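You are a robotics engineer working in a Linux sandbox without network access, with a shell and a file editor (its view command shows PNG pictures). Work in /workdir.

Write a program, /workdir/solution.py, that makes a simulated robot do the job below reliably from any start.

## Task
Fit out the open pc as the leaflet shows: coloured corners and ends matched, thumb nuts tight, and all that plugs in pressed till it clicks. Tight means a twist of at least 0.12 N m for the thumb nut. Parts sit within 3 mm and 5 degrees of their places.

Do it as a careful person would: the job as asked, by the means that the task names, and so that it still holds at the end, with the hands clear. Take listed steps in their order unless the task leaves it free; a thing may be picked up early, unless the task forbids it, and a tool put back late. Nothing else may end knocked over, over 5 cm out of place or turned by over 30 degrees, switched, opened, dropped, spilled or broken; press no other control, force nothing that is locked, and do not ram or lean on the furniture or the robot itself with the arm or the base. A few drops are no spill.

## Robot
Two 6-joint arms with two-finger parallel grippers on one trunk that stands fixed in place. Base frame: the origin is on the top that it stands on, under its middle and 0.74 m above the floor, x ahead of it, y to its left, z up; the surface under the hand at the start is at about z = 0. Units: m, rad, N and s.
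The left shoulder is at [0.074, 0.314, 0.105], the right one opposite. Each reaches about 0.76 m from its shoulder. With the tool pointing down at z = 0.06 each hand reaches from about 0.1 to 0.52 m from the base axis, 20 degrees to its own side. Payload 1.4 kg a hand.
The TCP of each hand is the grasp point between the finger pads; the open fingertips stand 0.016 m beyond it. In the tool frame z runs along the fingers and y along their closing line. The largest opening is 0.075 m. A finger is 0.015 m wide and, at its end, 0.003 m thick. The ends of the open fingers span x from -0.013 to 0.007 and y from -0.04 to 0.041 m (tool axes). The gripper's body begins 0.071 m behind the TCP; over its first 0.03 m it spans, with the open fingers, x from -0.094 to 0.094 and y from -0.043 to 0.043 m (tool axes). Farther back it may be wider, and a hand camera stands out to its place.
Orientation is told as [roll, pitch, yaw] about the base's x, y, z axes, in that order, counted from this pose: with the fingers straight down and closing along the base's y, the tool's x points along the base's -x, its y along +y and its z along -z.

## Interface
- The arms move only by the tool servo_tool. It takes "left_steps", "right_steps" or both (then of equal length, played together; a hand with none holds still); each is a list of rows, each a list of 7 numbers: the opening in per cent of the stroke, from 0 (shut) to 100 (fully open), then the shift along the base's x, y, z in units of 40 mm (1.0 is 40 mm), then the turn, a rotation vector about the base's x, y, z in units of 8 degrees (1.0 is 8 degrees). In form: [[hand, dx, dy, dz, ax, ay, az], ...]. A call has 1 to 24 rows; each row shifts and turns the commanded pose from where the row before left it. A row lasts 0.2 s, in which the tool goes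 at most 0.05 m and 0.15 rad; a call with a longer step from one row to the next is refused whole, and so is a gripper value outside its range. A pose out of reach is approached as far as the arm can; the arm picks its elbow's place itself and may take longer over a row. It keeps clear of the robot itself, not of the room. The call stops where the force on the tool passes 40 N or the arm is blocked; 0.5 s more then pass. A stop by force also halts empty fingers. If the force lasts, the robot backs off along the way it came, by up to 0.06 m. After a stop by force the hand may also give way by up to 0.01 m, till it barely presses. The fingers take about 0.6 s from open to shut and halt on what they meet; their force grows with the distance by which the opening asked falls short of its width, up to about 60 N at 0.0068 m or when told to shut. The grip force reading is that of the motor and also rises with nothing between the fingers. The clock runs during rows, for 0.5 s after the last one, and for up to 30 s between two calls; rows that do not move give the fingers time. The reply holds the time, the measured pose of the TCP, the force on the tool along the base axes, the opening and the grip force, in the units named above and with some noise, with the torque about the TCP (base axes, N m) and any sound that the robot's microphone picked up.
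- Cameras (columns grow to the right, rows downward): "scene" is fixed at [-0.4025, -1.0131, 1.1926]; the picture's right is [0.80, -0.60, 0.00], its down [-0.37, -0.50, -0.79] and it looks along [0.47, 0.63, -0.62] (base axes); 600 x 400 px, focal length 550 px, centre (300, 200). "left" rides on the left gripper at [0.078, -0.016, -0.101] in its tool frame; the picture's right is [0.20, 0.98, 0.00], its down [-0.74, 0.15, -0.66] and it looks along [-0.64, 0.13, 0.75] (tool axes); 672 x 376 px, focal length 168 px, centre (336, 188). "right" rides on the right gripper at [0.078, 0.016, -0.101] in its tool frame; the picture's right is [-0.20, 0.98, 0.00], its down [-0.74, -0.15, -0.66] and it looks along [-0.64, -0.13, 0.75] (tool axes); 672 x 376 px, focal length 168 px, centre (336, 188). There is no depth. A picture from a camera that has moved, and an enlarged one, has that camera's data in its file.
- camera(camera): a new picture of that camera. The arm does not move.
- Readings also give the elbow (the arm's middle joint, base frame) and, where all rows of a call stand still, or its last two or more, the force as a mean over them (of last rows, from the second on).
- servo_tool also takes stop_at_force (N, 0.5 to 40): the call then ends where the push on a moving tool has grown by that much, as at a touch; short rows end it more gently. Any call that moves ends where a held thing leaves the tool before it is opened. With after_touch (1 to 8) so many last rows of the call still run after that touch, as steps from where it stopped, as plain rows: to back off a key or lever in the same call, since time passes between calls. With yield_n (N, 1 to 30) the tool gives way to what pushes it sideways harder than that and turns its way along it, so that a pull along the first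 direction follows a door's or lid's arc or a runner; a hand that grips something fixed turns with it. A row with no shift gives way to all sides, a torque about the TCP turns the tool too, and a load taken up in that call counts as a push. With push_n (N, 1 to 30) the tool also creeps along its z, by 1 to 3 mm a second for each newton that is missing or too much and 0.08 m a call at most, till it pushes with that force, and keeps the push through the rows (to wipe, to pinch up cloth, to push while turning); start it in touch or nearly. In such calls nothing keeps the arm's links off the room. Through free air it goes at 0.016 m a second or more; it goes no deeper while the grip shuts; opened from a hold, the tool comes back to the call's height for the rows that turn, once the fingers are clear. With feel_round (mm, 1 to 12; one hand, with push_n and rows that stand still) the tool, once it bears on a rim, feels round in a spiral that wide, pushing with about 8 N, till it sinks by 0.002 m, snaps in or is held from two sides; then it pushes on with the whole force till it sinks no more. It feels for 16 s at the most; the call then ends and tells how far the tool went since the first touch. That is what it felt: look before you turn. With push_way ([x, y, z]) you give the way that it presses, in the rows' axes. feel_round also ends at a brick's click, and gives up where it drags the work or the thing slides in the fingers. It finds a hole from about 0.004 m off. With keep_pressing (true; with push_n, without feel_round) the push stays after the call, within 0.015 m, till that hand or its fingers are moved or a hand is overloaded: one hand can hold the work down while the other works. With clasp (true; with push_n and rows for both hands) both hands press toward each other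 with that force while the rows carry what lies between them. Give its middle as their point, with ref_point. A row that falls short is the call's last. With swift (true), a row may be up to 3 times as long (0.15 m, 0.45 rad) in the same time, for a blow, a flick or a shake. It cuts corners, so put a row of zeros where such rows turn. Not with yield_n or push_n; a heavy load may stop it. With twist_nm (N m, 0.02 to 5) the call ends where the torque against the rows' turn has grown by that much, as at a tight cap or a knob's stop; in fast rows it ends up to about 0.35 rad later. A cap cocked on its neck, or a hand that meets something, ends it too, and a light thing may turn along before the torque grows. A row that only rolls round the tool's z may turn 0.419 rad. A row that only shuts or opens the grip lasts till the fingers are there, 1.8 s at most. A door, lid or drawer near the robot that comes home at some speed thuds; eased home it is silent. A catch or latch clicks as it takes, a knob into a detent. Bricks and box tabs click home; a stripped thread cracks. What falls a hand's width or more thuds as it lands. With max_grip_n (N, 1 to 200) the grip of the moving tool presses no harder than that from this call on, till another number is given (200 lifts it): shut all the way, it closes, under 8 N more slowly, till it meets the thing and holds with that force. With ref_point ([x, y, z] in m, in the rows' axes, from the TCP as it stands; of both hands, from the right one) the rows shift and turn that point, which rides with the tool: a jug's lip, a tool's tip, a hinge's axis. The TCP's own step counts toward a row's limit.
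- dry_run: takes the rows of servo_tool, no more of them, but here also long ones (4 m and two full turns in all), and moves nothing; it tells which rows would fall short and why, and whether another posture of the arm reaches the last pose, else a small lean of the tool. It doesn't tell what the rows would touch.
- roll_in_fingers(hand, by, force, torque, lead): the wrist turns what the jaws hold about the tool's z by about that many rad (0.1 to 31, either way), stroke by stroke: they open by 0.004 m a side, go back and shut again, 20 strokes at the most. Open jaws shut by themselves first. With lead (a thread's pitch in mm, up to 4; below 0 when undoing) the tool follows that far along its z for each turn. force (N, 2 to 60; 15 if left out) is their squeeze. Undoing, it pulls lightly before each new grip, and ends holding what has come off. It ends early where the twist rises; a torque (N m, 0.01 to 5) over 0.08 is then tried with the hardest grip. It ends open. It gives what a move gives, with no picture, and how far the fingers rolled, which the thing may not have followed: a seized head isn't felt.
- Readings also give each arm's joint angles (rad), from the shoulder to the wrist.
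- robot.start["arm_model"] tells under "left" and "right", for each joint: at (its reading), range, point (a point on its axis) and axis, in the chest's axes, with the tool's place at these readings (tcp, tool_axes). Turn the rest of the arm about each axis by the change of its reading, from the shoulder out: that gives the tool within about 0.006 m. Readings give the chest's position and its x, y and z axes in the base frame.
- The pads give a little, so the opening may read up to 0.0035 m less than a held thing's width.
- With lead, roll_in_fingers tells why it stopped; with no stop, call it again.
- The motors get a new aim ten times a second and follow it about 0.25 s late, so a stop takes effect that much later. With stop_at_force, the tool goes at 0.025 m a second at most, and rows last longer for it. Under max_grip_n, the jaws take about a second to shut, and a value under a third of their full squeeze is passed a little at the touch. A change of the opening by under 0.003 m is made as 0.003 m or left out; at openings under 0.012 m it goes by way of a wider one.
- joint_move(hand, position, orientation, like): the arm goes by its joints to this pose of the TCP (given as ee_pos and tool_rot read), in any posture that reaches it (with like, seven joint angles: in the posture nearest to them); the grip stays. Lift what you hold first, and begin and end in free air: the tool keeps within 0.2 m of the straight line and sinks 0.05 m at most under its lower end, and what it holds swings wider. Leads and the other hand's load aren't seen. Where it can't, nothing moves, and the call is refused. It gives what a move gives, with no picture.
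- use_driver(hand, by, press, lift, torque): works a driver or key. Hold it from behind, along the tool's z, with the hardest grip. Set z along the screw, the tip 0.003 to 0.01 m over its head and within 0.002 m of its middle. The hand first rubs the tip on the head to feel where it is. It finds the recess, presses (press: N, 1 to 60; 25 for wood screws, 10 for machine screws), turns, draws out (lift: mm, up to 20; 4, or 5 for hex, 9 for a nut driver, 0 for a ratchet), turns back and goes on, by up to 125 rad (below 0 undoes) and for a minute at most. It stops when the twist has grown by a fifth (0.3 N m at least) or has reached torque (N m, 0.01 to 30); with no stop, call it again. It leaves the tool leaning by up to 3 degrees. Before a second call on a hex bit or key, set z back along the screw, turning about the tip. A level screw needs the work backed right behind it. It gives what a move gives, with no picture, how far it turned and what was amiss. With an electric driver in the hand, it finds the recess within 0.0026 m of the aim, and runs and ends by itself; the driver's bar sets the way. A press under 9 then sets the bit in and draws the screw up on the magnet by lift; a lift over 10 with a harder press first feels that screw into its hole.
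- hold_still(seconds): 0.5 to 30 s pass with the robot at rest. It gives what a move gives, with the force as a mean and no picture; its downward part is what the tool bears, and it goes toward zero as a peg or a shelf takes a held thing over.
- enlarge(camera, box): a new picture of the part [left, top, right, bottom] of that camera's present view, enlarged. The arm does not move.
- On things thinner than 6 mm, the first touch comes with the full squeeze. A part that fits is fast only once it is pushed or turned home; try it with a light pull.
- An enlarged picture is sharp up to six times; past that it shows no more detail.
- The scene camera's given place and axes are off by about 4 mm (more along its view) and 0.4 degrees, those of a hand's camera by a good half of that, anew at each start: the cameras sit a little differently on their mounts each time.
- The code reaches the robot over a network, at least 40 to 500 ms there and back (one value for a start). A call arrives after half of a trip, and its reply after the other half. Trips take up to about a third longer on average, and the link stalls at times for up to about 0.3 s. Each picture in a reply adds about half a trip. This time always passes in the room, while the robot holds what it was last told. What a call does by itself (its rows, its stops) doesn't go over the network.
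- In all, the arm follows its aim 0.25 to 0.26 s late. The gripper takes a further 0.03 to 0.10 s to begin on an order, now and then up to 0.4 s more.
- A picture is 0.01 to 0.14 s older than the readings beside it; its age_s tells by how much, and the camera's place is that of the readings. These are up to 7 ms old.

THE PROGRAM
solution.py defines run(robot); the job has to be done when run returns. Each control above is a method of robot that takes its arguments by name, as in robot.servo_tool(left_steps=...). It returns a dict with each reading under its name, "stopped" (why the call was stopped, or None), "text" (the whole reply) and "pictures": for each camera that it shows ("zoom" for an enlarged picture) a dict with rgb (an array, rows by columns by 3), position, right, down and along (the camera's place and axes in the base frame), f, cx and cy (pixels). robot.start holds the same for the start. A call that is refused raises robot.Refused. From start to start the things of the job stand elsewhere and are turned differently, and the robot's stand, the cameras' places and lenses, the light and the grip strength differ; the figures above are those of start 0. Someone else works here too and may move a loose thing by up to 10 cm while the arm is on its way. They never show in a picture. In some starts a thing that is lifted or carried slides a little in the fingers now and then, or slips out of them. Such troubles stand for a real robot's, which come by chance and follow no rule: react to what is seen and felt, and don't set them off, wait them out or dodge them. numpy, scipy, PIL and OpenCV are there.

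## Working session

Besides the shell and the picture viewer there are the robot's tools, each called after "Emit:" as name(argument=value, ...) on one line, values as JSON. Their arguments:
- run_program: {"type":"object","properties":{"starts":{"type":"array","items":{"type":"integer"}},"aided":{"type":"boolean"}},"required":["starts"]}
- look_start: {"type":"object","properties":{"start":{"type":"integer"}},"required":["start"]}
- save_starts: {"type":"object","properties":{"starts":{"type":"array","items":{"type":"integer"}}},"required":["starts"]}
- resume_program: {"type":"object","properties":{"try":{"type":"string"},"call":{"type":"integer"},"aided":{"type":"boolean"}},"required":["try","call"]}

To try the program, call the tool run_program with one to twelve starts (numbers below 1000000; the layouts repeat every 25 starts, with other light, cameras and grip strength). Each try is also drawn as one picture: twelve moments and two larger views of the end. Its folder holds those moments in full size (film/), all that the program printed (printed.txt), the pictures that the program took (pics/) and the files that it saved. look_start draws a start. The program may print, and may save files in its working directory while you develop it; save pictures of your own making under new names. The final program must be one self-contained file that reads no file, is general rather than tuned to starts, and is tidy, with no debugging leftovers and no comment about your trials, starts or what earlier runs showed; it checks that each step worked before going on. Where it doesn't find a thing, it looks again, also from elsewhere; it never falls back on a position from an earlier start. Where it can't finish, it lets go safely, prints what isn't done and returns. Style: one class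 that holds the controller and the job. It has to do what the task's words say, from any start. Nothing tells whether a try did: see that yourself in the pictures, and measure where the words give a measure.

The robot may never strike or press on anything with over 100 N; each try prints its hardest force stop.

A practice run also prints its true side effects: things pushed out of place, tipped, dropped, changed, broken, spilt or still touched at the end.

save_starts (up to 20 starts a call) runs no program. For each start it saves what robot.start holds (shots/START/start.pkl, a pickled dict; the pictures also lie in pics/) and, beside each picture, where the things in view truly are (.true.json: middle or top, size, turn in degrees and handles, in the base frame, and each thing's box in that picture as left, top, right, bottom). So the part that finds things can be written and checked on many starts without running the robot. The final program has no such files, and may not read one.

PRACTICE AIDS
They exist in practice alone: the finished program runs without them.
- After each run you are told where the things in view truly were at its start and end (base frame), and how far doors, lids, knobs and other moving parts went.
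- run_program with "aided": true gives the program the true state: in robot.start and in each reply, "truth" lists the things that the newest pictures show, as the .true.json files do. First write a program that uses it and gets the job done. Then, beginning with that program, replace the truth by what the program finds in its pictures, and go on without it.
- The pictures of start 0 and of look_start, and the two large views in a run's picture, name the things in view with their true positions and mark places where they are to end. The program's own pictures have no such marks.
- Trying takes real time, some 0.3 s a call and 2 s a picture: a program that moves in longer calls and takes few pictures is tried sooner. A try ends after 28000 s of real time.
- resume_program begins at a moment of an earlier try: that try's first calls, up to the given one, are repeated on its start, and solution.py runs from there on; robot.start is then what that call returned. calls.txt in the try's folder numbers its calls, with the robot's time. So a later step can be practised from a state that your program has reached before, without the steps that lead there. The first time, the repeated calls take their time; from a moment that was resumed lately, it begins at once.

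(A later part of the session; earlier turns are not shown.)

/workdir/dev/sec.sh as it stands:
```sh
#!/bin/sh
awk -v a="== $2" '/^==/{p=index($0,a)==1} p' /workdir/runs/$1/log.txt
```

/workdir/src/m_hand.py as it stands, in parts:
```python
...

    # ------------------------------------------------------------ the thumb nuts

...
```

View /tmp/b.png

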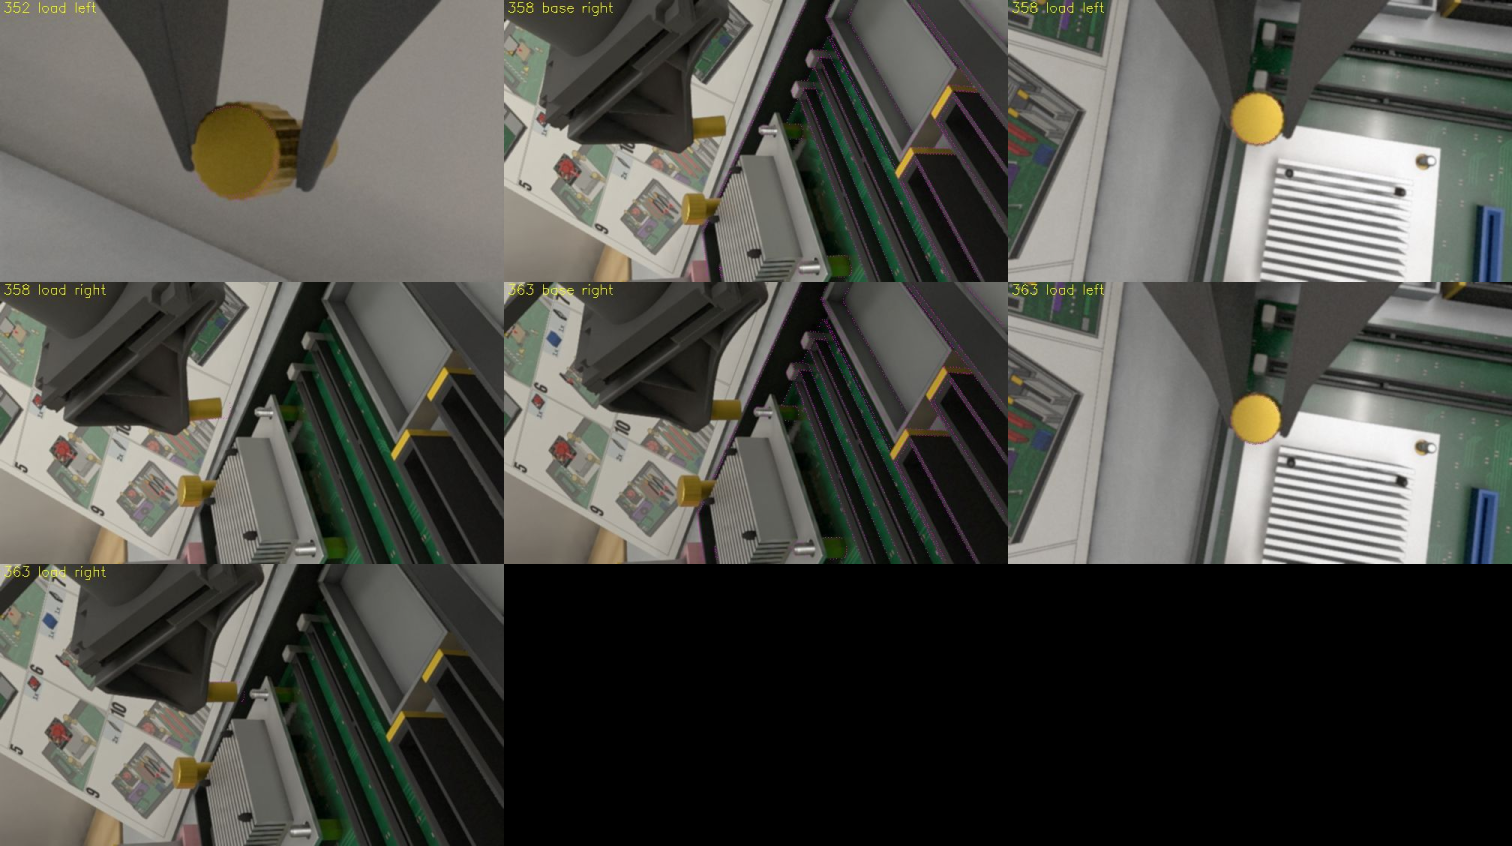

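```bash
cd /workdir; f(){ echo "-- $1"; awk -F'[][]' -v a=$2 -v b=$3 '{if($2+0>0)n=$2+0} n>=a && n<=b' runs/042_start$1/log.txt | grep -vE "register|stroke|anchored|plan" | sed 's/thumb nut //; s/  */ /g' | cut -c1-130; }; f 22 455 520; f 23 440 500; f 23 740 790; f 24 540 590; f 27 225 275; f 30 225 275; f 30 385 420
```

```text
-- 22
[465] load views 1 found 0.35 width 9.7 [-0.3 7.8 0.3 1.9 0.8 8.6]
[471] load views 2 found 0.16 width 9.7 [ 0.7 -3.4 0.6 -0.6 0.3 0.4]
[478] load views 2 found 0.15 width 9.7 [ 0.8 -2.3 0.7 -1.1 0.3 1.7]
[487] touch [-0. 0. 0.1 0.1 0.1 -2.7] F [-0.2 -0.9 0.9] 
[487] seen [-0. 0. 0.1 0.1 0.1 -2.7] height -2.7 peck [0. 0.]
[488] press 8 moved [ -4. 7.2 -14.9] F [1. 0.4 3.2]
[488] pressed 8 F [1. 0.4 3.2] silent
[493] seated views 2 found 0.22 [ -6.8 1.4 0.5 -4.3 -4. -15.7]
Trying again: the does not sit well.
[505] inspect found 0.32 look 0.36 [-47.2 143.2 19.2 -4.2 -2.6 43.6] at [377.1 255.9 57.8] rivals 0.42 1.00
Trying again: the is not where it was.
-- 23
[442] inspect found 0.60 look 0.50 [-0.2 -0.2 -0. -1.8 -0.5 -0.5] at [ 153.2 -150.2 7.1] rivals 0.16
[454] load views 1 found 0.57 width 15.1 [ 0.1 18.9 0. -5.5 1.3 9.7]
[461] load views 2 found 0.06 width 15.1 [-3.8 -2.4 -2.7 3.3 -1.6 -4.9]
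[464] load views 2 found 0.07 width 15.1 [-0.6 -1.7 0. 4.9 -1.1 -8.6]
[476] touch [ 0. 0. -0. -0.2 0.8 -3.1] F [1. 0.3 0.2] 
[476] seen [ 0. 0. -0. -0.2 0.8 -3.1] height -3.1 peck [0. 0.]
[477] press 8 moved [ -5.7 4.8 -10.6] F [3. 1. 5.6]
[477] pressed 8 F [3. 1. 5.6] silent
[482] seated views 2 found 0.14 [ 0.3 -7.2 0.1 20.7 10.7 -31.9]
Trying again: the is not to be seen in its seat.
-- 23
[746] load views 1 found 0.53 width 15.3 [ 0.1 -0.3 -0. -0.3 -0.4 0.3]
[752] load views 2 found 0.40 width 15.3 [-0.1 0.4 0. -0.3 -0. 0.1]
[758] load views 2 found 0.45 width 15.3 [ 0.2 0.6 -0.1 -0.1 0. 0.2]
[773] touch [-0.2 -0.3 -0.1 0.8 -1.2 9.5] F [ 0. -0.3 6.1] 
[776] stirred [ 0.4 -0.5 0.1 2.4 4.9 -1. ] F [-0.1 0.5 6.2] 
[776] seen [ 0.4 -0.5 0.1 2.4 4.9 -1. ] height -1.0 peck [0. 0.]
[777] press 8 moved [-0.7 -0.9 -0.5] F [0.3 3. 6.7]
[777] pressed 8 F [0.3 3. 6.7] silent
[782] seated views 2 found 0.43 [ 0.5 0.2 0.2 4.1 6.2 -0.2]
Trying again: the does not sit well.
-- 24
[544] load views 2 found 0.44 width 15.5 [-0.3 -0.7 -0.2 2.2 -0.4 -2.9]
[550] load views 2 found 0.39 width 15.5 [-0.3 0.2 -0.2 -0.1 -0.1 -0. ]
[566] touch [-0. -0.4 -0.1 1.7 0.1 10.1] F [1.3 0.9 7.9] 
[580] stirred [ -0.2 0.8 -0.3 -11.3 0. -5. ] F [-3.3 -0.2 1.2] 
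[580] seen [ -0.2 0.8 -0.3 -11.3 0. -5. ] height -5.0 peck [0. 0.]
[581] press 8 moved [-0.9 1.9 -8.5] F [-0.8 1.8 4.1]
[581] pressed 8 F [-0.8 1.8 4.1] silent
[586] seated views 2 found 0.30 [ 0.5 -0.4 0. -15. 2.9 -17.9]
Trying again: the does not sit well.
-- 27
[232] load views 1 found 0.59 width 15.2 [-0. 13.3 0. -4. 0.9 5.9]
[239] load views 2 found 0.44 width 15.2 [ 4.8 -8.7 2.6 4.2 -0.5 -5.4]
[247] load views 2 found 0.25 width 15.2 [ 0.3 -1.5 0.2 -0. -0. 0.2]
[260] touch [-0.3 -0.4 0.2 0.8 -0.8 7.5] F [-0.3 -1.1 5.6] 
[266] stirred [-0.2 -0.2 0.2 6. -0.7 -2.9] F [3.5 2.4 2.5] 
[266] seen [-0.2 -0.2 0.2 6. -0.7 -2.9] height -2.9 peck [0. 0.]
[267] press 8 moved [ 0. 0.6 -1. ] F [1.3 1.4 8.6]
[267] pressed 8 F [1.3 1.4 8.6] silent
[272] seated views 2 found 0.04 [-21.2 7. 0.4 7. -15.6 -0.6]
Trying again: the is not to be seen in its seat.
-- 30
[226] touch [-0.2 -0.2 0.2 0.3 0.4 0. ] F [ 1.1 -0.9 7.9] 
[228] load processor views 2 found 0.40 width 36.2 [ 0.2 -0.3 0. -0.3 -0. 0.4]
[228] seen [-0.1 0.3 -0.1 -0.6 0.2 0.5] height 0.6 peck [0. 0.]
[229] press 8 moved [ 0.3 0.1 -0.2] F [-1.2 -0.2 8.9]
[229] pressed 8 F [-1.2 -0.2 8.9] silent
[234] seated processor views 2 found 0.44 [-0.1 -0.2 0.1 0.3 -0.2 0.2]
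== 1.0 large heat sink
[239] inspect large heat sink found 0.64 look 0.57 [ 0.1 -0.2 0.1 -0.8 0.6 -1.5] at [ 407.9 -164. -1.5] rivals 0.28
[248] load large heat sink views 1 found 0.49 width 55.6 [ 0.1 -0. 0. -1.3 -0.3 -0.2]
[257] load large heat sink views 2 found 0.45 width 55.6 [-0. -0.6 0.1 2.4 -0.1 4.3]
[261] load large heat sink views 2 found 0.48 width 55.6 [ 0.1 -0.2 0.1 -0.4 -0. 0.6]
-- 30
[386] stirred [-0.1 -0.6 0.4 3.1 0.8 7.7] F [-0.8 0.8 7.3] 
[388] load views 2 found 0.36 width 15.4 [ 0. -0.3 -0. -0. 0. -0. ]
[388] seen [ 0. -0.3 0.6 3.8 1.2 7.8] height 7.9 peck [0. 0.]
[412] touch [-0.3 -0.2 -0. -0.7 -1.5 -1.1] F [-2.3 -0.9 4.4] 
[412] seen [-0.3 -0.2 -0. -0.7 -1.5 -1.1] height -1.0 peck [0. 0.]
[413] press 8 moved [-1.7 0.2 -1.7] F [ 2.5 -3.8 9.2]
[413] pressed 8 F [ 2.5 -3.8 9.2] silent
[418] seated views 2 found 0.42 [ 0.8 -1.2 -0.4 -5.6 -6.1 -1.2]
Trying again: the does not sit well.
```

```bash
cd /workdir; for r in runs/04[0-2]*; do awk '/^==/{p=$3} /touch|stirred/{if(p=="thumb")print}' $r/log.txt | sed 's/  */ /g; s/\[ /[/g' | awk '{printf "%s%s %s,%s,%s", ($2=="touch"? " | ":" -> "), "", $6,$7,$8} END{if(NR)print ""}' ; done | tr -d ']'; echo; for r in runs/04[0-2]*; do awk '/^==/{p=$3} /stirred/{if(p!="thumb")print p, last, "->", $0} {last=$0}' $r/log.txt | sed 's/  */ /g; s/\[ /[/g' | cut -c1-150; done
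```

```text
 |  0.3,0.3,4.2 |  1.,0.4,2.4 |  -0.4,-0.1,3.7 |  -0.2,0.5,5.8
 |  0.8,0.6,3.1 |  -0.2,0.,3.7 |  0.,-0.1,4. |  0.2,-0.3,3.5
 |  0.,-0.5,3.1 |  -0.3,0.5,3.2 |  0.1,0.1,-2.7 |  0.1,0.2,3.7 |  0.5,0.2,-0.6
 |  -0.2,0.1,3.8 |  -0.2,0.8,-3.1 |  0.8,-1.2,9.5 ->  2.4,4.9,-1. |  -0.3,-0.4,2.9
 |  0.3,-0.3,4.4 |  -0.1,-0.3,3.9 |  1.7,0.1,10.1 ->  -11.3,0.,-5. |  -0.6,-0.6,4.4 |  0.1,0.9,4.8
 |  0.8,-0.8,7.5 ->  6.,-0.7,-2.9 |  0.1,0.4,3.4 |  -0.3,-0.5,-3.8 |  0.,-0.2,3.8
 |  1.4,-1.1,6. |  0.7,-1.,7.8 ->  3.1,0.8,7.7 |  -0.7,-1.5,-1.1 |  -0.7,-0.4,3.5 |  -0.6,-2.4,-2.8 |  -1.,-0.7,8.8 ->  0.9,1.2,2.6
 |  -0.4,0.7,3.2 |  -0.4,0.1,2.9 |  0.2,-0.4,3.7 |  -0.4,-0.2,3.6
 |  0.6,0.5,8.2 ->  -0.4,-1.5,2.3 |  -0.7,0.2,3.6 |  -0.1,0.1,4. |  0.2,0.3,4.
 |  0.6,1.5,3.8 |  0.8,-1.1,3.3 |  -0.1,-0.8,3.5
 |  0.4,0.5,3.4 |  -0.3,0.2,2.6 |  -0.2,-0.1,3.2 |  0.4,-0.1,3.3
 |  0.2,-0.5,4.2 |  -0.,0.1,3.1 |  -1.1,-0.5,2.3 |  1.1,-0.2,8.7 ->  1.6,-0.3,2.8

disk [1550] touch [0.1 -0.1 -0. -0.5 0.2 11.7] F [-4.8 1.6 7.4] -> [1553] stirred [-0.6 0.7 -0.1 -2.4 -0.7 -2.7] F [-3.6 2.3 8.3] click
case [1618] touch [0.1 0.6 0.1 -2.4 1. 15.5] F [-0.8 0.5 7.7] -> [1622] stirred [-0.3 0. 0.3 -0. -2.1 -0.9] F [-0.3 0.5 8.4] 
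disk [2231] touch [-2. -1.7 -0. -3.5 2.7 17.4] F [2.8 -2.2 6.8] -> [2237] stirred [-2. -1.5 0.1 -0.8 0.5 0.6] F [-0.3 0.2 4.7] 
power [2301] touch [0.1 -0.5 0.1 1.3 0.3 12.2] F [-0.5 -0.3 6.4] -> [2312] stirred [-0. -0.3 -0.2 3.7 -0.4 10.9] F [-4.6 -2.6 11. ] 
large [220] touch [0.4 -0.2 0.1 0.3 0.8 10.7] F [1.4 1.3 7. ] -> [224] stirred [-0.2 -0. -0. 0.6 -0.8 -3.4] F [1.2 0.7 7.4] awk: fatal: cannot open file `runs/040_start18/log.txt' for reading: No such file or directory
awk: fatal: cannot open file `runs/040_start18/log.txt' for reading: No such file or directory
```

```bash
cd /workdir; cat > /tmp/a2.py <<'E'
import glob,re,collections,numpy as np
D=collections.defaultdict(list)
for f in glob.glob('/workdir/runs/042*/log.txt'):
    for l in open(f):
        m=re.match(r'\[(\d+)\] (load|seated) (.*) views (\d) found ([\d.]+)',l)
        if m: D[m[3],m[2],m[4]].append((float(m[5]),f[-10:-8]+'/'+m[1]))
for k in sorted(D):
    v=sorted(D[k]); print(k,len(v),np.percentile([x[0] for x in v],[10,50,90]).round(2),' '.join('%.2f@%s'%x for x in v[:5] if x[0]<.25))
E
python3 /tmp/a2.py
```

```text
('case fan', 'load', '1') 13 [0.59 0.72 0.74] 
('case fan', 'load', '2') 24 [0.52 0.56 0.62] 
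('case fan', 'seated', '2') 12 [0.54 0.62 0.68] 
('disk drive', 'load', '1') 31 [0.56 0.6  0.69] 
('disk drive', 'load', '2') 59 [0.55 0.62 0.68] 
('graphics card', 'load', '1') 31 [0.37 0.52 0.72] 
('graphics card', 'load', '2') 61 [0.36 0.45 0.59] 
('large heat sink', 'load', '1') 12 [0.4  0.57 0.64] 
('large heat sink', 'load', '2') 24 [0.39 0.48 0.53] 
('large heat sink', 'seated', '2') 12 [0.48 0.54 0.62] 
('memory module', 'load', '1') 46 [0.37 0.52 0.65] 0.24@24/1275
('memory module', 'load', '2') 155 [0.41 0.46 0.64] 
('network card', 'load', '1') 36 [0.28 0.48 0.61] 0.23@21/1331
('network card', 'load', '2') 78 [0.13 0.25 0.51] 0.10@43/2021 0.11@43/2174 0.12@43/2235 0.12@43/2298 0.13@43/2067
('power supply', 'load', '1') 13 [0.55 0.67 0.75] 
('power supply', 'load', '2') 20 [0.43 0.55 0.62] 
('power supply', 'seated', '2') 9 [0.72 0.75 0.78] 
('processor', 'load', '1') 14 [0.53 0.66 0.72] 
('processor', 'load', '2') 40 [0.37 0.44 0.52] 
('processor', 'seated', '2') 12 [0.4  0.48 0.5 ] 
('red cooler fan', 'load', '1') 28 [0.64 0.73 0.78] 
('red cooler fan', 'load', '2') 64 [0.56 0.62 0.7 ] 
('small heat sink', 'load', '1') 55 [0.11 0.19 0.58] 0.10@43/1532 0.11@43/1387 0.11@43/1416 0.11@43/1442 0.11@43/1467
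('small heat sink', 'load', '2') 36 [0.29 0.42 0.53] 0.16@43/1682 0.19@43/1678
('thumb nut', 'load', '1') 92 [0.37 0.48 0.59] 
('thumb nut', 'load', '2') 141 [0.32 0.43 0.53] 0.06@23/461 0.07@23/464 0.08@27/684 0.15@22/478 0.16@22/471
('thumb nut', 'seated', '1') 1 [0.46 0.46 0.46] 
('thumb nut', 'seated', '2') 88 [0.33 0.45 0.55] 0.02@30/594 0.04@27/272 0.10@27/702 0.10@36/391 0.14@23/482
```

```bash
cd /workdir; cat dev/sh.py; python3 dev/sh.py 042_start43 2021 2174 1387 1682; sh dev/sec.sh 042_start43 7.0 | grep -v register | cut -c1-140 | head -30
```

```text
import sys,glob,cv2,numpy as np
run=sorted(glob.glob('/workdir/runs/'+sys.argv[1]))[-1]; fs=sorted(glob.glob(run+'/v*.jpg'))
if len(sys.argv)>2:
    sel=[]
    for a in sys.argv[2:]:
        if '-' in a: lo,hi=map(int,a.split('-')); sel+=[f for f in fs if lo<=int(f.split('/v')[-1][:4])<=hi]
        elif a.isdigit(): sel+=[f for f in fs if int(f.split('/v')[-1][:4])==int(a)]
        else: sel+=[f for f in fs if a in f.split('/')[-1]]
    fs=sel
ims=[cv2.imread(f) for f in fs[:12]]; c=1 if len(ims)==1 else 2 if len(ims)<=6 else 3
while len(ims)%c: ims.append(0*ims[0])
im=np.vstack([np.hstack(ims[i:i+c]) for i in range(0,len(ims),c)])
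if c==3: im=cv2.resize(im,None,fx=.75,fy=.75,interpolation=cv2.INTER_AREA)
cv2.imwrite('/tmp/b.png',im); print(len(fs))
11
== 7.0 network card
[1984] plan network card holds [17, 0] ends [0.3 inf] cost 0.4 left insert
[1989] inspect network card found 0.37 look 0.35 [ 3.4  3.1 -1.7 -5.4  7.9 -9.2] at [186.4 530.1   0.8] rivals 0.02 0.47 0.04 1.00
[1989] plan network card holds [13, 0] ends [0.3 inf] cost 0.5 left insert
[1992] inspect network card found 0.41 look 0.33 [ 1.7 -0.1  0.1 -0.1 -0.6  1.3] at [186.4 529.4   2. ] rivals 0.02 0.39 0.03 0.90
[2000] load network card views 1 found 0.25 width 9.6 [-0.6  1.1 -2.7  0.5  3.  -0.6]
[2000] plan network card holds [1] ends [0.3 inf] cost 0.2 left insert
[2006] load network card views 2 found 0.16 width 9.6 [-2.9  7.1 -0.7 -3.3 -0.8 -7.4]
[2009] load network card views 2 found 0.14 width 9.6 [ 0.6 -2.1 -3.7 -3.9 -1.3 -6.7]
[2019] touch [ 0.  -0.  -0.1 -0.4 -0.2 -2.5] F [-0.7  0.6  4.2] 
[2021] load network card views 2 found 0.10 width 9.6 [ 0.1 -0.3 -0.2 -1.2 -0.4 -2. ]
[2021]   seen [ 0.  -0.2 -0.1  0.1 -0.8 -2.1] height -2.0 peck [0. 0.]
[2022]    press 8 moved [-0.8  1.8 -0.3] F [ 0.6 -0.1  8.2]
[2023]    press 16 moved [-1.4  1.8 -1.2] F [ 0.8 -1.  13.3]
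[2024]    press 22 moved [-2.   2.1 -1.8] F [-0.3 -1.4 19.2]
[2025]    press 27 moved [-3.   1.7 -3.4] F [ 0.6 -0.7 22.1]
[2026]    press 31 moved [-4.5  1.1 -5.5] F [ 0.3  0.4 25. ]
[2027]    press 35 moved [-4.9  1.  -6.6] F [ 1.6 -0.2 28.6]
[2028]    press 38 moved [-5.1  1.1 -6.7] F [ 0.4 -0.8 31.2]
[2029]    press 41 moved [-5.4  1.3 -7. ] F [ 1.   0.6 33.4]
[2030]    press 44 moved [-5.7  1.2 -7.4] F [ 0.7 -0.6 37.6]
[2030] pressed 44 F [ 0.7 -0.6 37.6] silent
[2035] load network card views 2 found 0.15 width 9.6 [ 0.2  1.6 -0.6 -0.4 -0.  -1.2]
[2049] touch [ 0.2 -0.  -0.2 -0.7  0.4 -2.2] F [-1.6 -0.3  5.3] 
[2051] load network card views 2 found 0.14 width 9.6 [ -3.7   4.6  -0.7   3.4  -3.3 -19.4]
[2051]   seen [ 0.3 -0.1 -0.2 -0.8  1.1 -1.8] height -1.5 peck [0. 0.]
[2052]    press 8 moved [-0.  -0.5 -0.1] F [-1.   1.8  5.6]
[2053]    press 16 moved [-0.7 -0.4 -0.8] F [-1.2  2.6 14.2]
[2054]    press 22 moved [-1.1 -0.1 -1.7] F [-1.6  3.3 19.1]
[2055]    press 27 moved [-2.2 -0.3 -2.9] F [-1.3  2.2 23.1]
```

View /tmp/b.png

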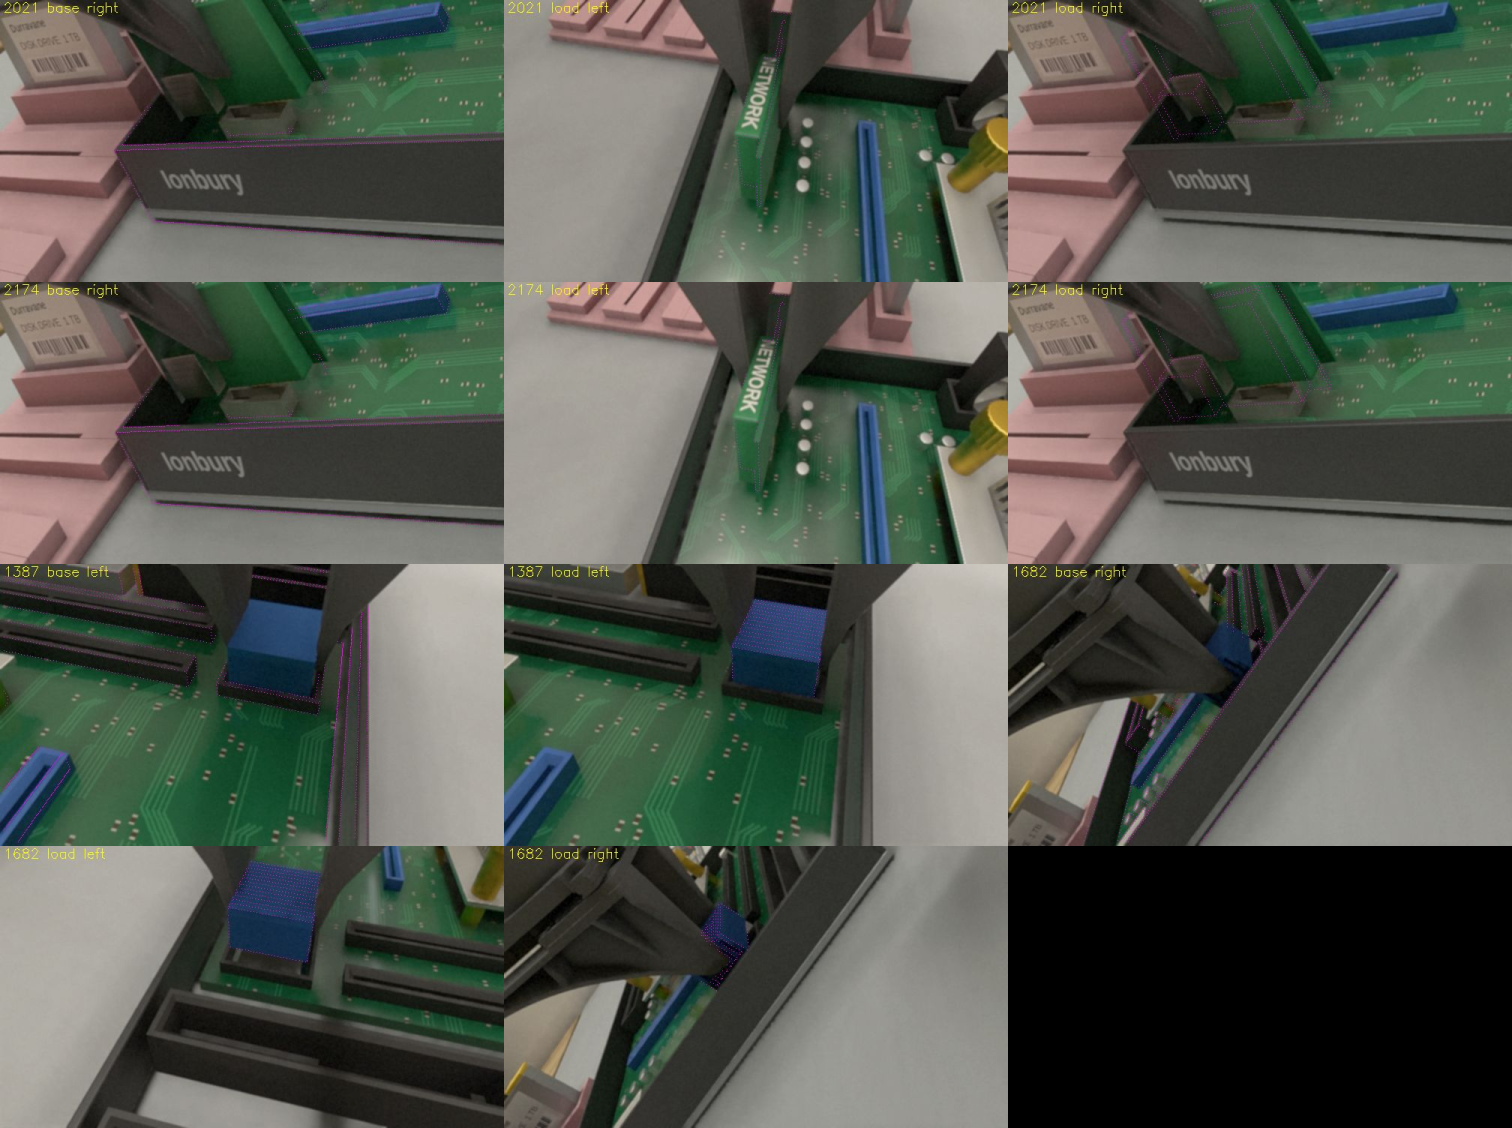

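```bash
cd /workdir; sh dev/sec.sh 042_start43 3.0 | grep -vE "   press|anchored" | sed 's/red cooler fan //; s/  */ /g' | cut -c1-110 | head -50;  sh dev/sec.sh 042_start43 4.0 | grep -vE "   press|anchored|register" | sed 's/small heat sink //; s/  */ /g' | cut -c1-110 | sed -n '8,36p'
```

```text
== 3.0 red cooler fan
[842] plan holds [1, 10] ends [0.5 inf] cost 4.5 left insert
[850] inspect found 0.26 look 0.24 [ -0. 0. -12.7 -7.8 16.8 -0. ] at [ 552. -100.5 0.1] rivals 1.00
Trying again: the is not where it was.
[869] look_for 4 [529.2 -96.2 15.1] up [ 0. -0. -1.] merit 0.38
[869] plan holds [1, 15] ends [0.6 inf] cost 6.7 right hand_over
[873] inspect found 0.76 look 0.41 [ 0.3 -0.3 0.1 0.6 0.1 2.5] at [528.8 -96.6 12.6] rivals 1.05 1.04 0.97 1.0
[882] load views 1 found 0.69 width 55.1 [ 0.1 -0.1 -0.1 -1. -0.1 -0.4]
[882] plan holds [1] ends [0.5 inf] cost 5.5 right hand_over
[888] register left found 0.54 [ 0.1 -0.4 -0.7] [-1.9 1.3 -2.1]
[888] load views 2 found 0.53 width 55.1 [ 0.3 -0. 0.1 0.1 -0. -0.2]
[891] offer found 0.66 [-1.5 0.7 -0.6 -5.2 -3.3 -8.7]
[896] offer found 0.69 [-0.5 0.5 -0. -0.4 0.6 0.4]
[904] load views 1 found 0.68 width 55.1 [-0.1 -0.7 0.3 -0.9 -0.2 -0.9]
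[904] plan holds [1] ends [0.7 inf] cost 0.9 left insert
[909] register left found 0.43 [ 0.1 0. -0.2] [1.4 0.9 0.5]
[910] register right found 0.47 [ 0.1 -0. 0.1] [-0.7 2.3 0.4]
[910] load views 2 found 0.67 width 55.1 [-0.3 -0.2 -0. -0.3 -0. 0.4]
[912] register left found 0.43 [ 0.1 0.1 -0.2] [1.7 1. 0.8]
[913] register right found 0.40 [ 0.1 -0. 0.1] [-0.6 2.5 0.3]
[913] load views 2 found 0.69 width 55.1 [-0.2 -0.1 -0.1 -0.2 0. 0.3]
[930] touch [ 0.1 0.2 0.1 -0.2 -0.3 -0.9] F [-0.5 -0.3 7.3] 
[931] register left found 0.38 [ 0.1 -0.1 -0.3] [2.2 1.1 3.6]
[932] register right found 0.36 [-0.1 -0. 0.3] [-2. 2. -0.5]
[932] load views 2 found 0.62 width 55.1 [ 0.2 -0.2 -0.1 0.1 -0. -0.3]
[932] seen [ 0.3 0.1 0. -0.6 -0.5 2.2] height 2.4 peck [0. 0.]
[941] STOPPED stopped in row 6 (left hand): the force on the tool passed its limit at 40 N (the readings are f
[942] pressed 44 F [-0.8 -0.3 -1.2] silent
[946] register left found 0.45 [-0.1 -0.1 -0.3] [2. 0.9 2. ]
[947] register right found 0.41 [ 0.2 -0. 0.1] [-1. 3.1 0.4]
[947] load views 2 found 0.59 width 55.1 [-0.4 -0.3 -0.2 -0.7 -0.1 1.2]
[964] touch [ 0.1 0.1 0. -0.1 0. 0.1] F [-1.2 0.2 8.2] 
[965] register left found 0.42 [-0.2 0. -0.4] [2.1 1.1 2.5]
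[966] register right found 0.35 [-0.1 -0. 0.3] [-2.5 2.3 -0.3]
[966] load views 2 found 0.64 width 55.1 [ 0.3 0.5 0.1 0.8 0.1 -1.3]
[966] seen [-0.3 -0.3 -0.2 -0.3 -1. 2. ] height 2.3 peck [0. 0.]
[975] pressed 44 F [-1.5 3.5 36.2] silent
[979] register left found 0.42 [-0.1 -0.1 -0.1] [2.2 2. 1.4]
[980] register right found 0.34 [0.1 0. 0.1] [-2.8 2. -0.4]
[980] load views 2 found 0.58 width 55.1 [ 0.4 0. 0.1 0. -0. -0.1]
[995] touch [0. 0.3 0. 0.7 0.8 7.2] F [ 1.3 -1.1 9.4] 
[996] register left found 0.34 [-0. -0.1 -0.4] [2.1 1.2 3.3]
[997] register right found 0.30 [0. 0. 0.3] [-2.6 2.3 -0.4]
[997] load views 2 found 0.58 width 55.1 [-0. -0.1 -0. 0. -0. -0. ]
[997] seen [ 0.1 0.4 -0.2 0.8 1.6 9. ] height 9.3 peck [1.3 0. ]
[1017] touch [-0. 0.4 0. 0.7 0.1 1.9] F [-0.8 -0.1 9. ] 
[1018] register left found 0.42 [-0.4 -0. -0.2] [2.1 1.3 1.6]
[1019] register right found 0.35 [ 0.1 0. -0.3] [-4.2 2.8 1.5]
[1019] load views 2 found 0.71 width 55.1 [-0.1 0.1 0. 0.1 -0.1 -0.1]
[1019] seen [ 0.3 0.4 0.2 0.8 -0.2 0.4] height 0.7 peck [1.3 0. ]
[1315] plan holds [1, 7] ends [ 0.7 11.3] cost 12.1 right hand_over
[1315] shove cost 12.5 left tip [566.1 14.9 20. ] tilt 21 [-98. -50. 0.]
[1320] inspect found 0.64 look 0.31 [ 0.3 -0.7 -0.3 2.5 -1. 1.5] at [566.8 12.4 18.5] rivals 0.75 0.87 0.95 1.
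[1334] load views 1 found 0.51 width 29.1 [ 0.2 0.3 -0.3 0.8 -0.2 1.1]
[1334] plan holds [1] ends [ 0.8 11.5] cost 6.5 right hand_over
[1341] load views 2 found 0.27 width 29.1 [-0.1 1.1 -0. 0.1 0.1 0.3]
[1344] offer found 0.22 [ 0.3 0. 0.1 -0.4 6.9 -2. ]
[1348] offer found 0.23 [ 0.3 0.3 -0.3 -0.2 0.5 -0.4]
[1356] load views 1 found 0.26 width 29.1 [-0.1 -0.3 0.2 -0.6 -0.3 0.1]
[1356] plan holds [1] ends [ 0.7 11.4] cost 1.7 left insert
[1359] NO WITNESS 400
[1364] load views 2 found 0.27 width 29.1 [-0.1 -0.4 0. -0.3 0. 0.4]
[1364] plan holds [1] ends [ 0.7 11.3] cost 1.6 left insert
[1368] NO WITNESS 400
[1369] PC MOVED [ 0. 0. 0.2 0. -3.9 0. ]
[1369] load views 1 found 0.12 width 29.1 [ 0. -0.3 -0. 0.1 -0. -0.2]
[1372] load views 1 found 0.12 width 29.1 [ 0. -0.2 -0. 0.2 -0. -0.2]
[1386] touch [ 0. 0. 0. 0.4 0. -0.7] F [-0.8 0.7 8.6] 
[1387] load views 1 found 0.11 width 29.1 [ 0. -0.2 -0. 0.1 -0. -0.1]
[1387] seen [ 0.1 0.3 0.2 0. 0.2 -0.1] height -0.0 peck [0. 0.]
[1396] pressed 44 F [ 2.3 -0.8 37.4] silent
[1400] load views 1 found 0.12 width 29.1 [ 0. -0.6 -0. 0.1 -0. -0.4]
[1415] touch [ 0.1 0.1 0.1 0.2 0.2 -1.1] F [-3. 0.7 9.7] 
[1416] load views 1 found 0.11 width 29.1 [-0. -0.4 0. 0.1 -0. -0.2]
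[1416] seen [ 0. 0.5 0.3 -0.1 0.5 -0.5] height -0.4 peck [0. 0.]
[1425] pressed 44 F [ 0.2 -0.3 37.9] silent
[1429] load views 1 found 0.12 width 29.1 [ 0. -0.4 -0.1 0.1 -0. -0.3]
[1441] touch [ 0.1 0.2 -0.2 1.1 0.3 -0.9] F [-1.4 0.2 8.8] 
[1442] load views 1 found 0.11 width 29.1 [ 0. -0.5 -0. 0.1 -0. -0.3]
```

```bash
cd /workdir; python3 dev/sh.py 042_start43 873 932 1369 1387; sh dev/sec.sh 042_start43 3.0 | grep -E "   press" | sed 's/  */ /g' | head -10; sh dev/sec.sh 042_start43 4.0 | grep -E "   press|click" | sed 's/  */ /g' | head -10
```

```text
8
[933] press 8 moved [-2.4 -2.6 -0.7] F [-0.4 1.3 7.3]
[934] press 16 moved [-2.8 -3. -2.4] F [-0.1 1.4 14.2]
[935] press 22 moved [-3.2 -3.4 -3.9] F [-0.4 1.1 19.2]
[936] press 27 moved [-4.7 -3.7 -5.7] F [ 0.8 1.9 23.9]
[937] press 31 moved [-5.3 -4. -9.5] F [ 0.4 0.1 24.8]
[938] press 35 moved [ -5.6 -4.2 -10.4] F [ 2.2 1.7 29.6]
[939] press 38 moved [ -5.7 -4.4 -10.9] F [-0.1 1.6 31.3]
[940] press 41 moved [ -5.8 -4.5 -11.3] F [ 1.3 0.8 34. ]
[942] press 44 moved [-0.2 0.6 1.4] F [-0.8 -0.3 -1.2]
[967] press 8 moved [-1.4 -3.2 -1. ] F [0.3 1.8 8.4]
[1388] press 8 moved [-1. -0.1 -0.3] F [-0.2 -0.9 8.1]
[1389] press 16 moved [-2.7 -0.9 -1. ] F [-0.7 0.2 14.9]
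[1390] press 22 moved [-4. -0.8 -2.7] F [-0.3 -0.5 20.1]
[1391] press 27 moved [-6.6 -0.6 -5.2] F [ 1. 0.8 22.3]
[1392] press 31 moved [-7.2 -0.3 -5.9] F [-0.5 -0.4 25.7]
[1393] press 35 moved [-7.9 -0.4 -6.4] F [-0.6 1.4 29.5]
[1394] press 38 moved [-8.1 -1. -6.4] F [-1.2 -0.1 32.6]
[1395] press 41 moved [-8.4 -1.3 -6.5] F [-0.4 -0.5 33.7]
[1396] press 44 moved [-8.7 -1.3 -6.8] F [ 2.3 -0.8 37.4]
[1417] press 8 moved [-1.6 0.5 0.1] F [ 0.3 -0.8 8.4]
```

View /tmp/b.png

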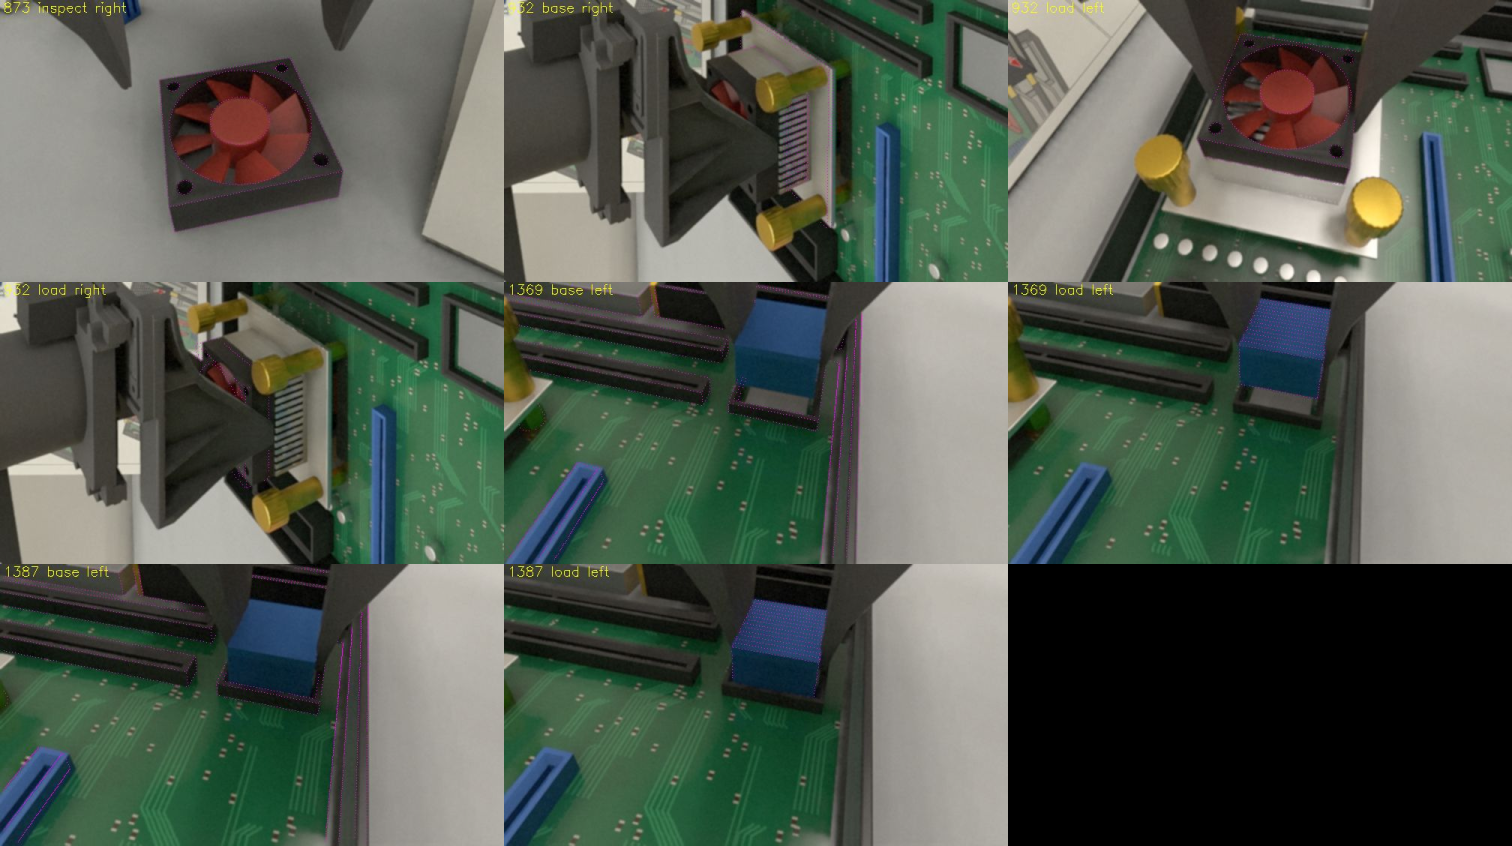

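```bash
cd /workdir; python3 dev/sh.py 042_start43 1300-1364; sed -n 60,99p src/c_models.py | grep -A12 "def cooler_fan_shape"; sh dev/sec.sh 042_start43 4.0 | grep -vE "   press|anchored|register" | sed 's/small heat sink //; s/  */ /g' | cut -c1-140 | sed -n '1,10p'
```

```text
11
def cooler_fan_shape():
    solids = box("black", (-28, 28), (-28, 28), (0, 15))
    solids += rod("any", 0, 0, [(-0.05, 26), (15.05, 26)], 32) + rod("red", 0, 0, [(-0.1, 11), (15.1, 11)], 24)
    for i, j in SIGNS:
        solids += rod("any", 22.5 * i, 22.5 * j, [(-0.05, 2.5), (15.05, 2.5)], 12)
    return body(solids)


def case_fan_shape():
    return body(box("black", (-28, 28), (-7.5, 7.5), (0, 56)) + rod("any", 0, 28, [(-7.55, 26), (7.55, 26)], 32, Y)
                + rod("white", 0, 28, [(-7.6, 11), (7.6, 11)], 24, Y))

== 4.0 small heat sink
[1280] plan holds [0, 1] ends [ 0.6 11.2] cost 9.6 right set_down
[1286] inspect found 0.48 look 0.36 [-0.4 -0.1 1.5 0.7 -4. -1.2] at [562.3 14.8 -1.2] rivals 0.37 1.01
[1296] STOPPED stopped in row 6 (right hand): the held thing left the tool; the commanded pose is now the measured one
Trying again: the slipped out of the fingers.
[1315] look_for 4 [566.1 14.9 20. ] up [ 0. -0. -1.] merit 0.38
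[1315] plan holds [1, 0] ends [ 0.8 11.2] cost 17.8 left hand_over
[1315] plan holds [1, 7] ends [ 0.7 11.3] cost 12.1 right hand_over
[1315] shove cost 12.5 left tip [566.1 14.9 20. ] tilt 21 [-98. -50. 0.]
[1320] inspect found 0.64 look 0.31 [ 0.3 -0.7 -0.3 2.5 -1. 1.5] at [566.8 12.4 18.5] rivals 0.75 0.87 0.95 1.00 0.99
```

View /tmp/b.png

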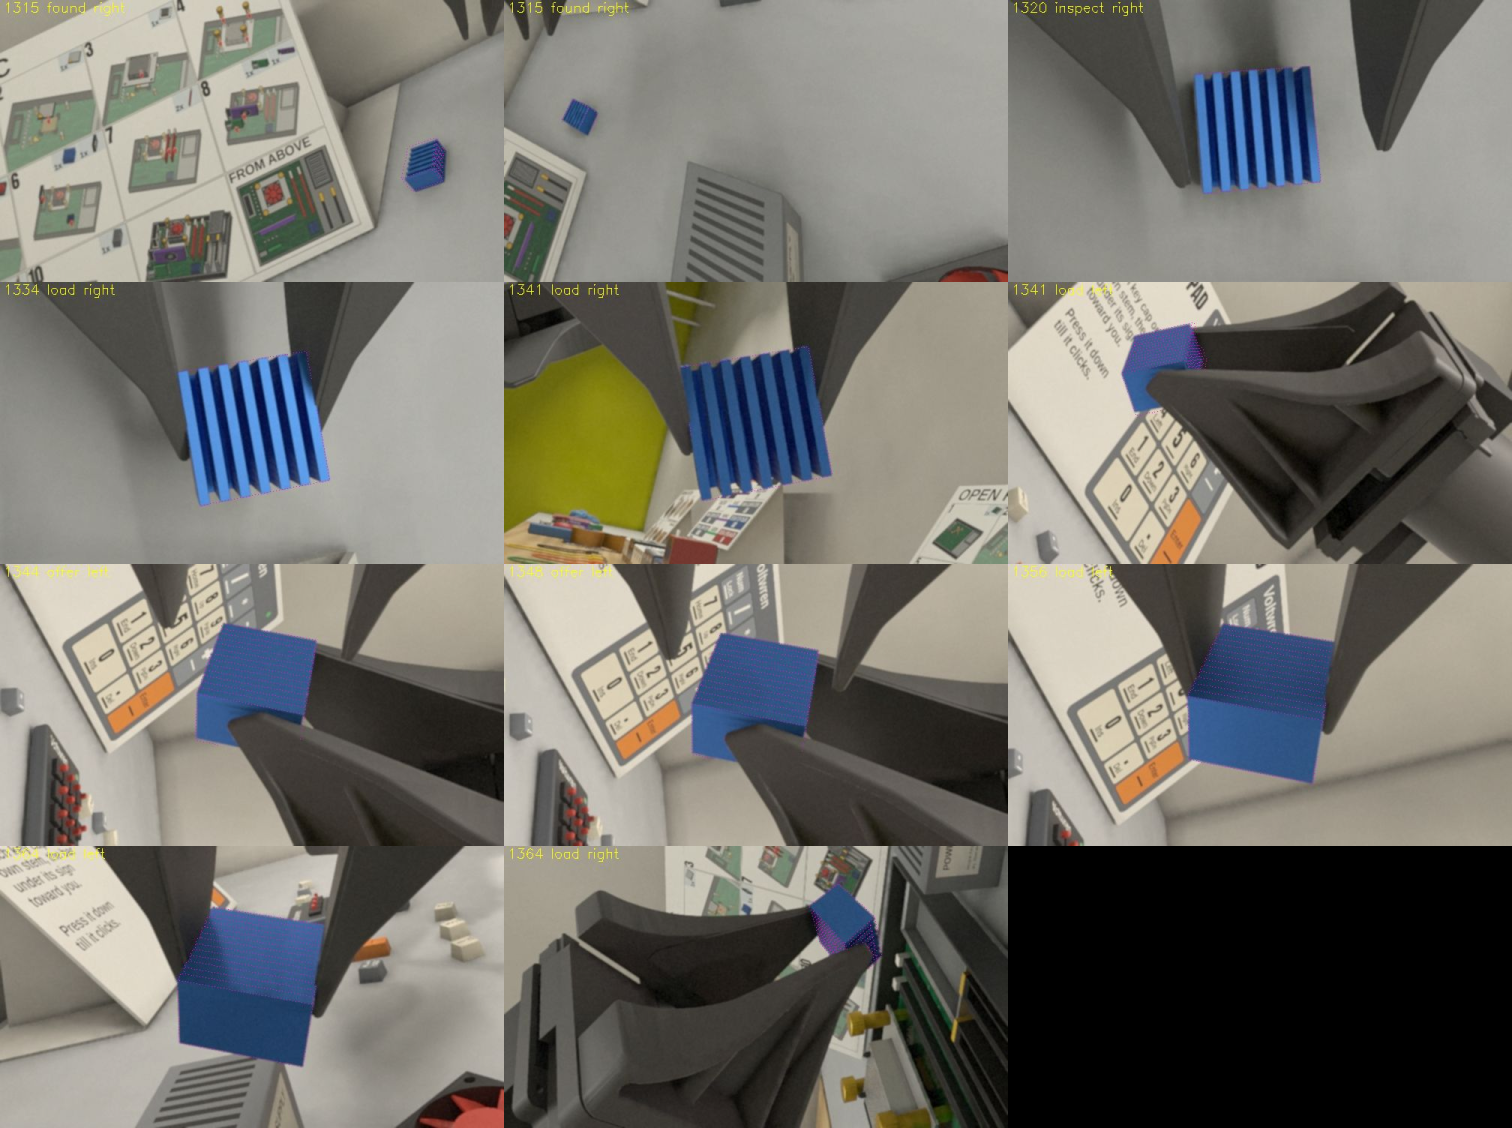

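```bash
cd /workdir; g(){ echo "-- $1"; grep -B$3 -A$4 -m1 -E "$2" runs/042_start$1/log.txt | grep -v register | sed 's/thumb nut //; s/  */ /g' | cut -c1-230; }; g 20 "force on the tool" 7 3; g 22 "force on the tool" 8 9; g 27 "force on the tool" 8 6
```

```text
-- 20
[648] load views 1 found 0.45 width 9.9 [-0.1 0.7 -0.3 -1.4 0.4 -1.8]
[648] plan holds [1] ends [0.4 0.8] cost 6.6 right hand_over
[655] load views 2 found 0.39 width 9.9 [ 0. -1.1 -0. -0.3 -0.1 0.4]
[660] offer found 0.45 [ 0.2 0.7 -0. -0.5 -0.3 -6.5]
[664] offer found 0.51 [ 0.3 0.6 0. -0.2 0.7 0.6]
[670] closed width 19.0 for 16.6
[673] STOPPED stopped in row 4 (right hand): the force on the tool passed its limit at 45 N (the readings are from after the stop) (hand on the other arm); the commanded pose is now the measured one
[674] anchored [ 0.1 0.2 0.2 1.7 -1.1 1.8] F [ 5.1 5.9 -0.2]
Trying again: the right arm was held up (stopped in row 4 (right hand): the force on the tool passed its limit at 45 N (the readings are from after the stop) (hand on the other arm); the commanded pose is now the measured one).
[677] anchored [-0.1 0.2 0.5 -0.1 0.7 4.9] F [ 6.5 12.5 -2. ]
-- 22
[710] inspect found 0.47 look 0.49 [-0.6 0.8 -0.1 0.5 -1. -2.2] at [ 425.2 -233.9 4.6] rivals 0.31
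[720] load views 1 found 0.52 width 9.7 [ 0. 3.1 0.2 -0.7 -0.2 -1.7]
[720] plan holds [1] ends [0.4 0.8] cost 6.6 right hand_over
[727] load views 2 found 0.46 width 9.7 [ 0. -0.6 0.1 -0. -0.1 0. ]
[730] offer found 0.49 [ 0. -0.2 0.1 -0.1 1.4 -3.9]
[735] offer found 0.51 [ 0. 0.1 0.1 0. 0.2 -0.8]
[742] closed width 18.7 for 16.6
[745] STOPPED stopped in row 6 (right hand): the force on the tool passed its limit at 40 N (the readings are from after the stop) (hand on the other arm); the commanded pose is now the measured one
[746] anchored [-0.2 -0. 0. 0.2 0.7 0.2] F [-3. 1.6 0. ]
Trying again: the right arm was held up (stopped in row 6 (right hand): the force on the tool passed its limit at 40 N (the readings are from after the stop) (hand on the other arm); the commanded pose is now the measured one).
[749] anchored [ 0. -0.1 -0. 0.2 0.8 6.4] F [ 1.1 9.6 -1.8]
[750] STOPPED stopped in row 4 (right hand): the force on the tool passed its limit at 40 N (the readings are from after the stop) (hand on the other arm); the commanded pose is now the measured one
[751] anchored [-0. 0. 0.1 0.1 0.3 0.2] F [ 0.1 2.5 -0.4]
While clearing the hands, the right arm was held up (stopped in row 4 (right hand): the force on the tool passed its limit at 40 N (the readings are from after the stop) (hand on the other arm); the commanded pose is now the measu
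[752] HEARD thud
[752] STOPPED stopped in row 9 (left hand): the force on the tool passed its limit at 43 N (the readings are from after the stop) (hand on the other arm); the commanded pose is now the measured one
[753] anchored [ 0.1 -0.1 -0. -0.4 -0.3 -0.8] F [ 0. 1.2 -0.5]
-- 27
[1110] inspect found 0.42 look 0.49 [-2.6 0.4 -0.1 0.7 -0.7 -0.3] at [ 489. -165.5 4.6] rivals 0.14 0.98
[1119] load views 1 found 0.45 width 9.8 [-0. 0.4 -0.1 -0.1 0.2 -1.2]
[1119] plan holds [1] ends [0.4 0.5] cost 6.2 right hand_over
[1126] load views 2 found 0.30 width 9.8 [-0.2 -0.3 -0.2 0.1 0.1 -0.1]
[1129] offer found 0.55 [-0.1 -0. 0.1 1.9 1.4 -5.2]
[1133] offer found 0.53 [-0.6 0.2 0.1 -0.2 0.1 0.9]
[1140] closed width 18.2 for 16.6
[1143] STOPPED stopped in row 4 (right hand): the force on the tool passed its limit at 46 N (the readings are from after the stop) (hand on the other arm); the commanded pose is now the measured one
[1144] anchored [-0.1 -0.2 0. 0.4 1.3 0.7] F [ 1.1 0.8 -1. ]
Trying again: the right arm was held up (stopped in row 4 (right hand): the force on the tool passed its limit at 46 N (the readings are from after the stop) (hand on the other arm); the commanded pose is now the measured one).
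[1145] HEARD thud, thud
[1147] anchored [ 0.1 -0.1 -0.2 0.1 -1.2 5.7] F [3.3 8.9 2.3]
[1148] STOPPED stopped in row 4 (right hand): the force on the tool passed its limit at 42 N (the readings are from after the stop) (hand on the other arm); the commanded pose is now the measured one
[1149] anchored [-0. -0.2 -0.1 0. 0.5 -0.2] F [ 0.3 1.1 -1.1]
```

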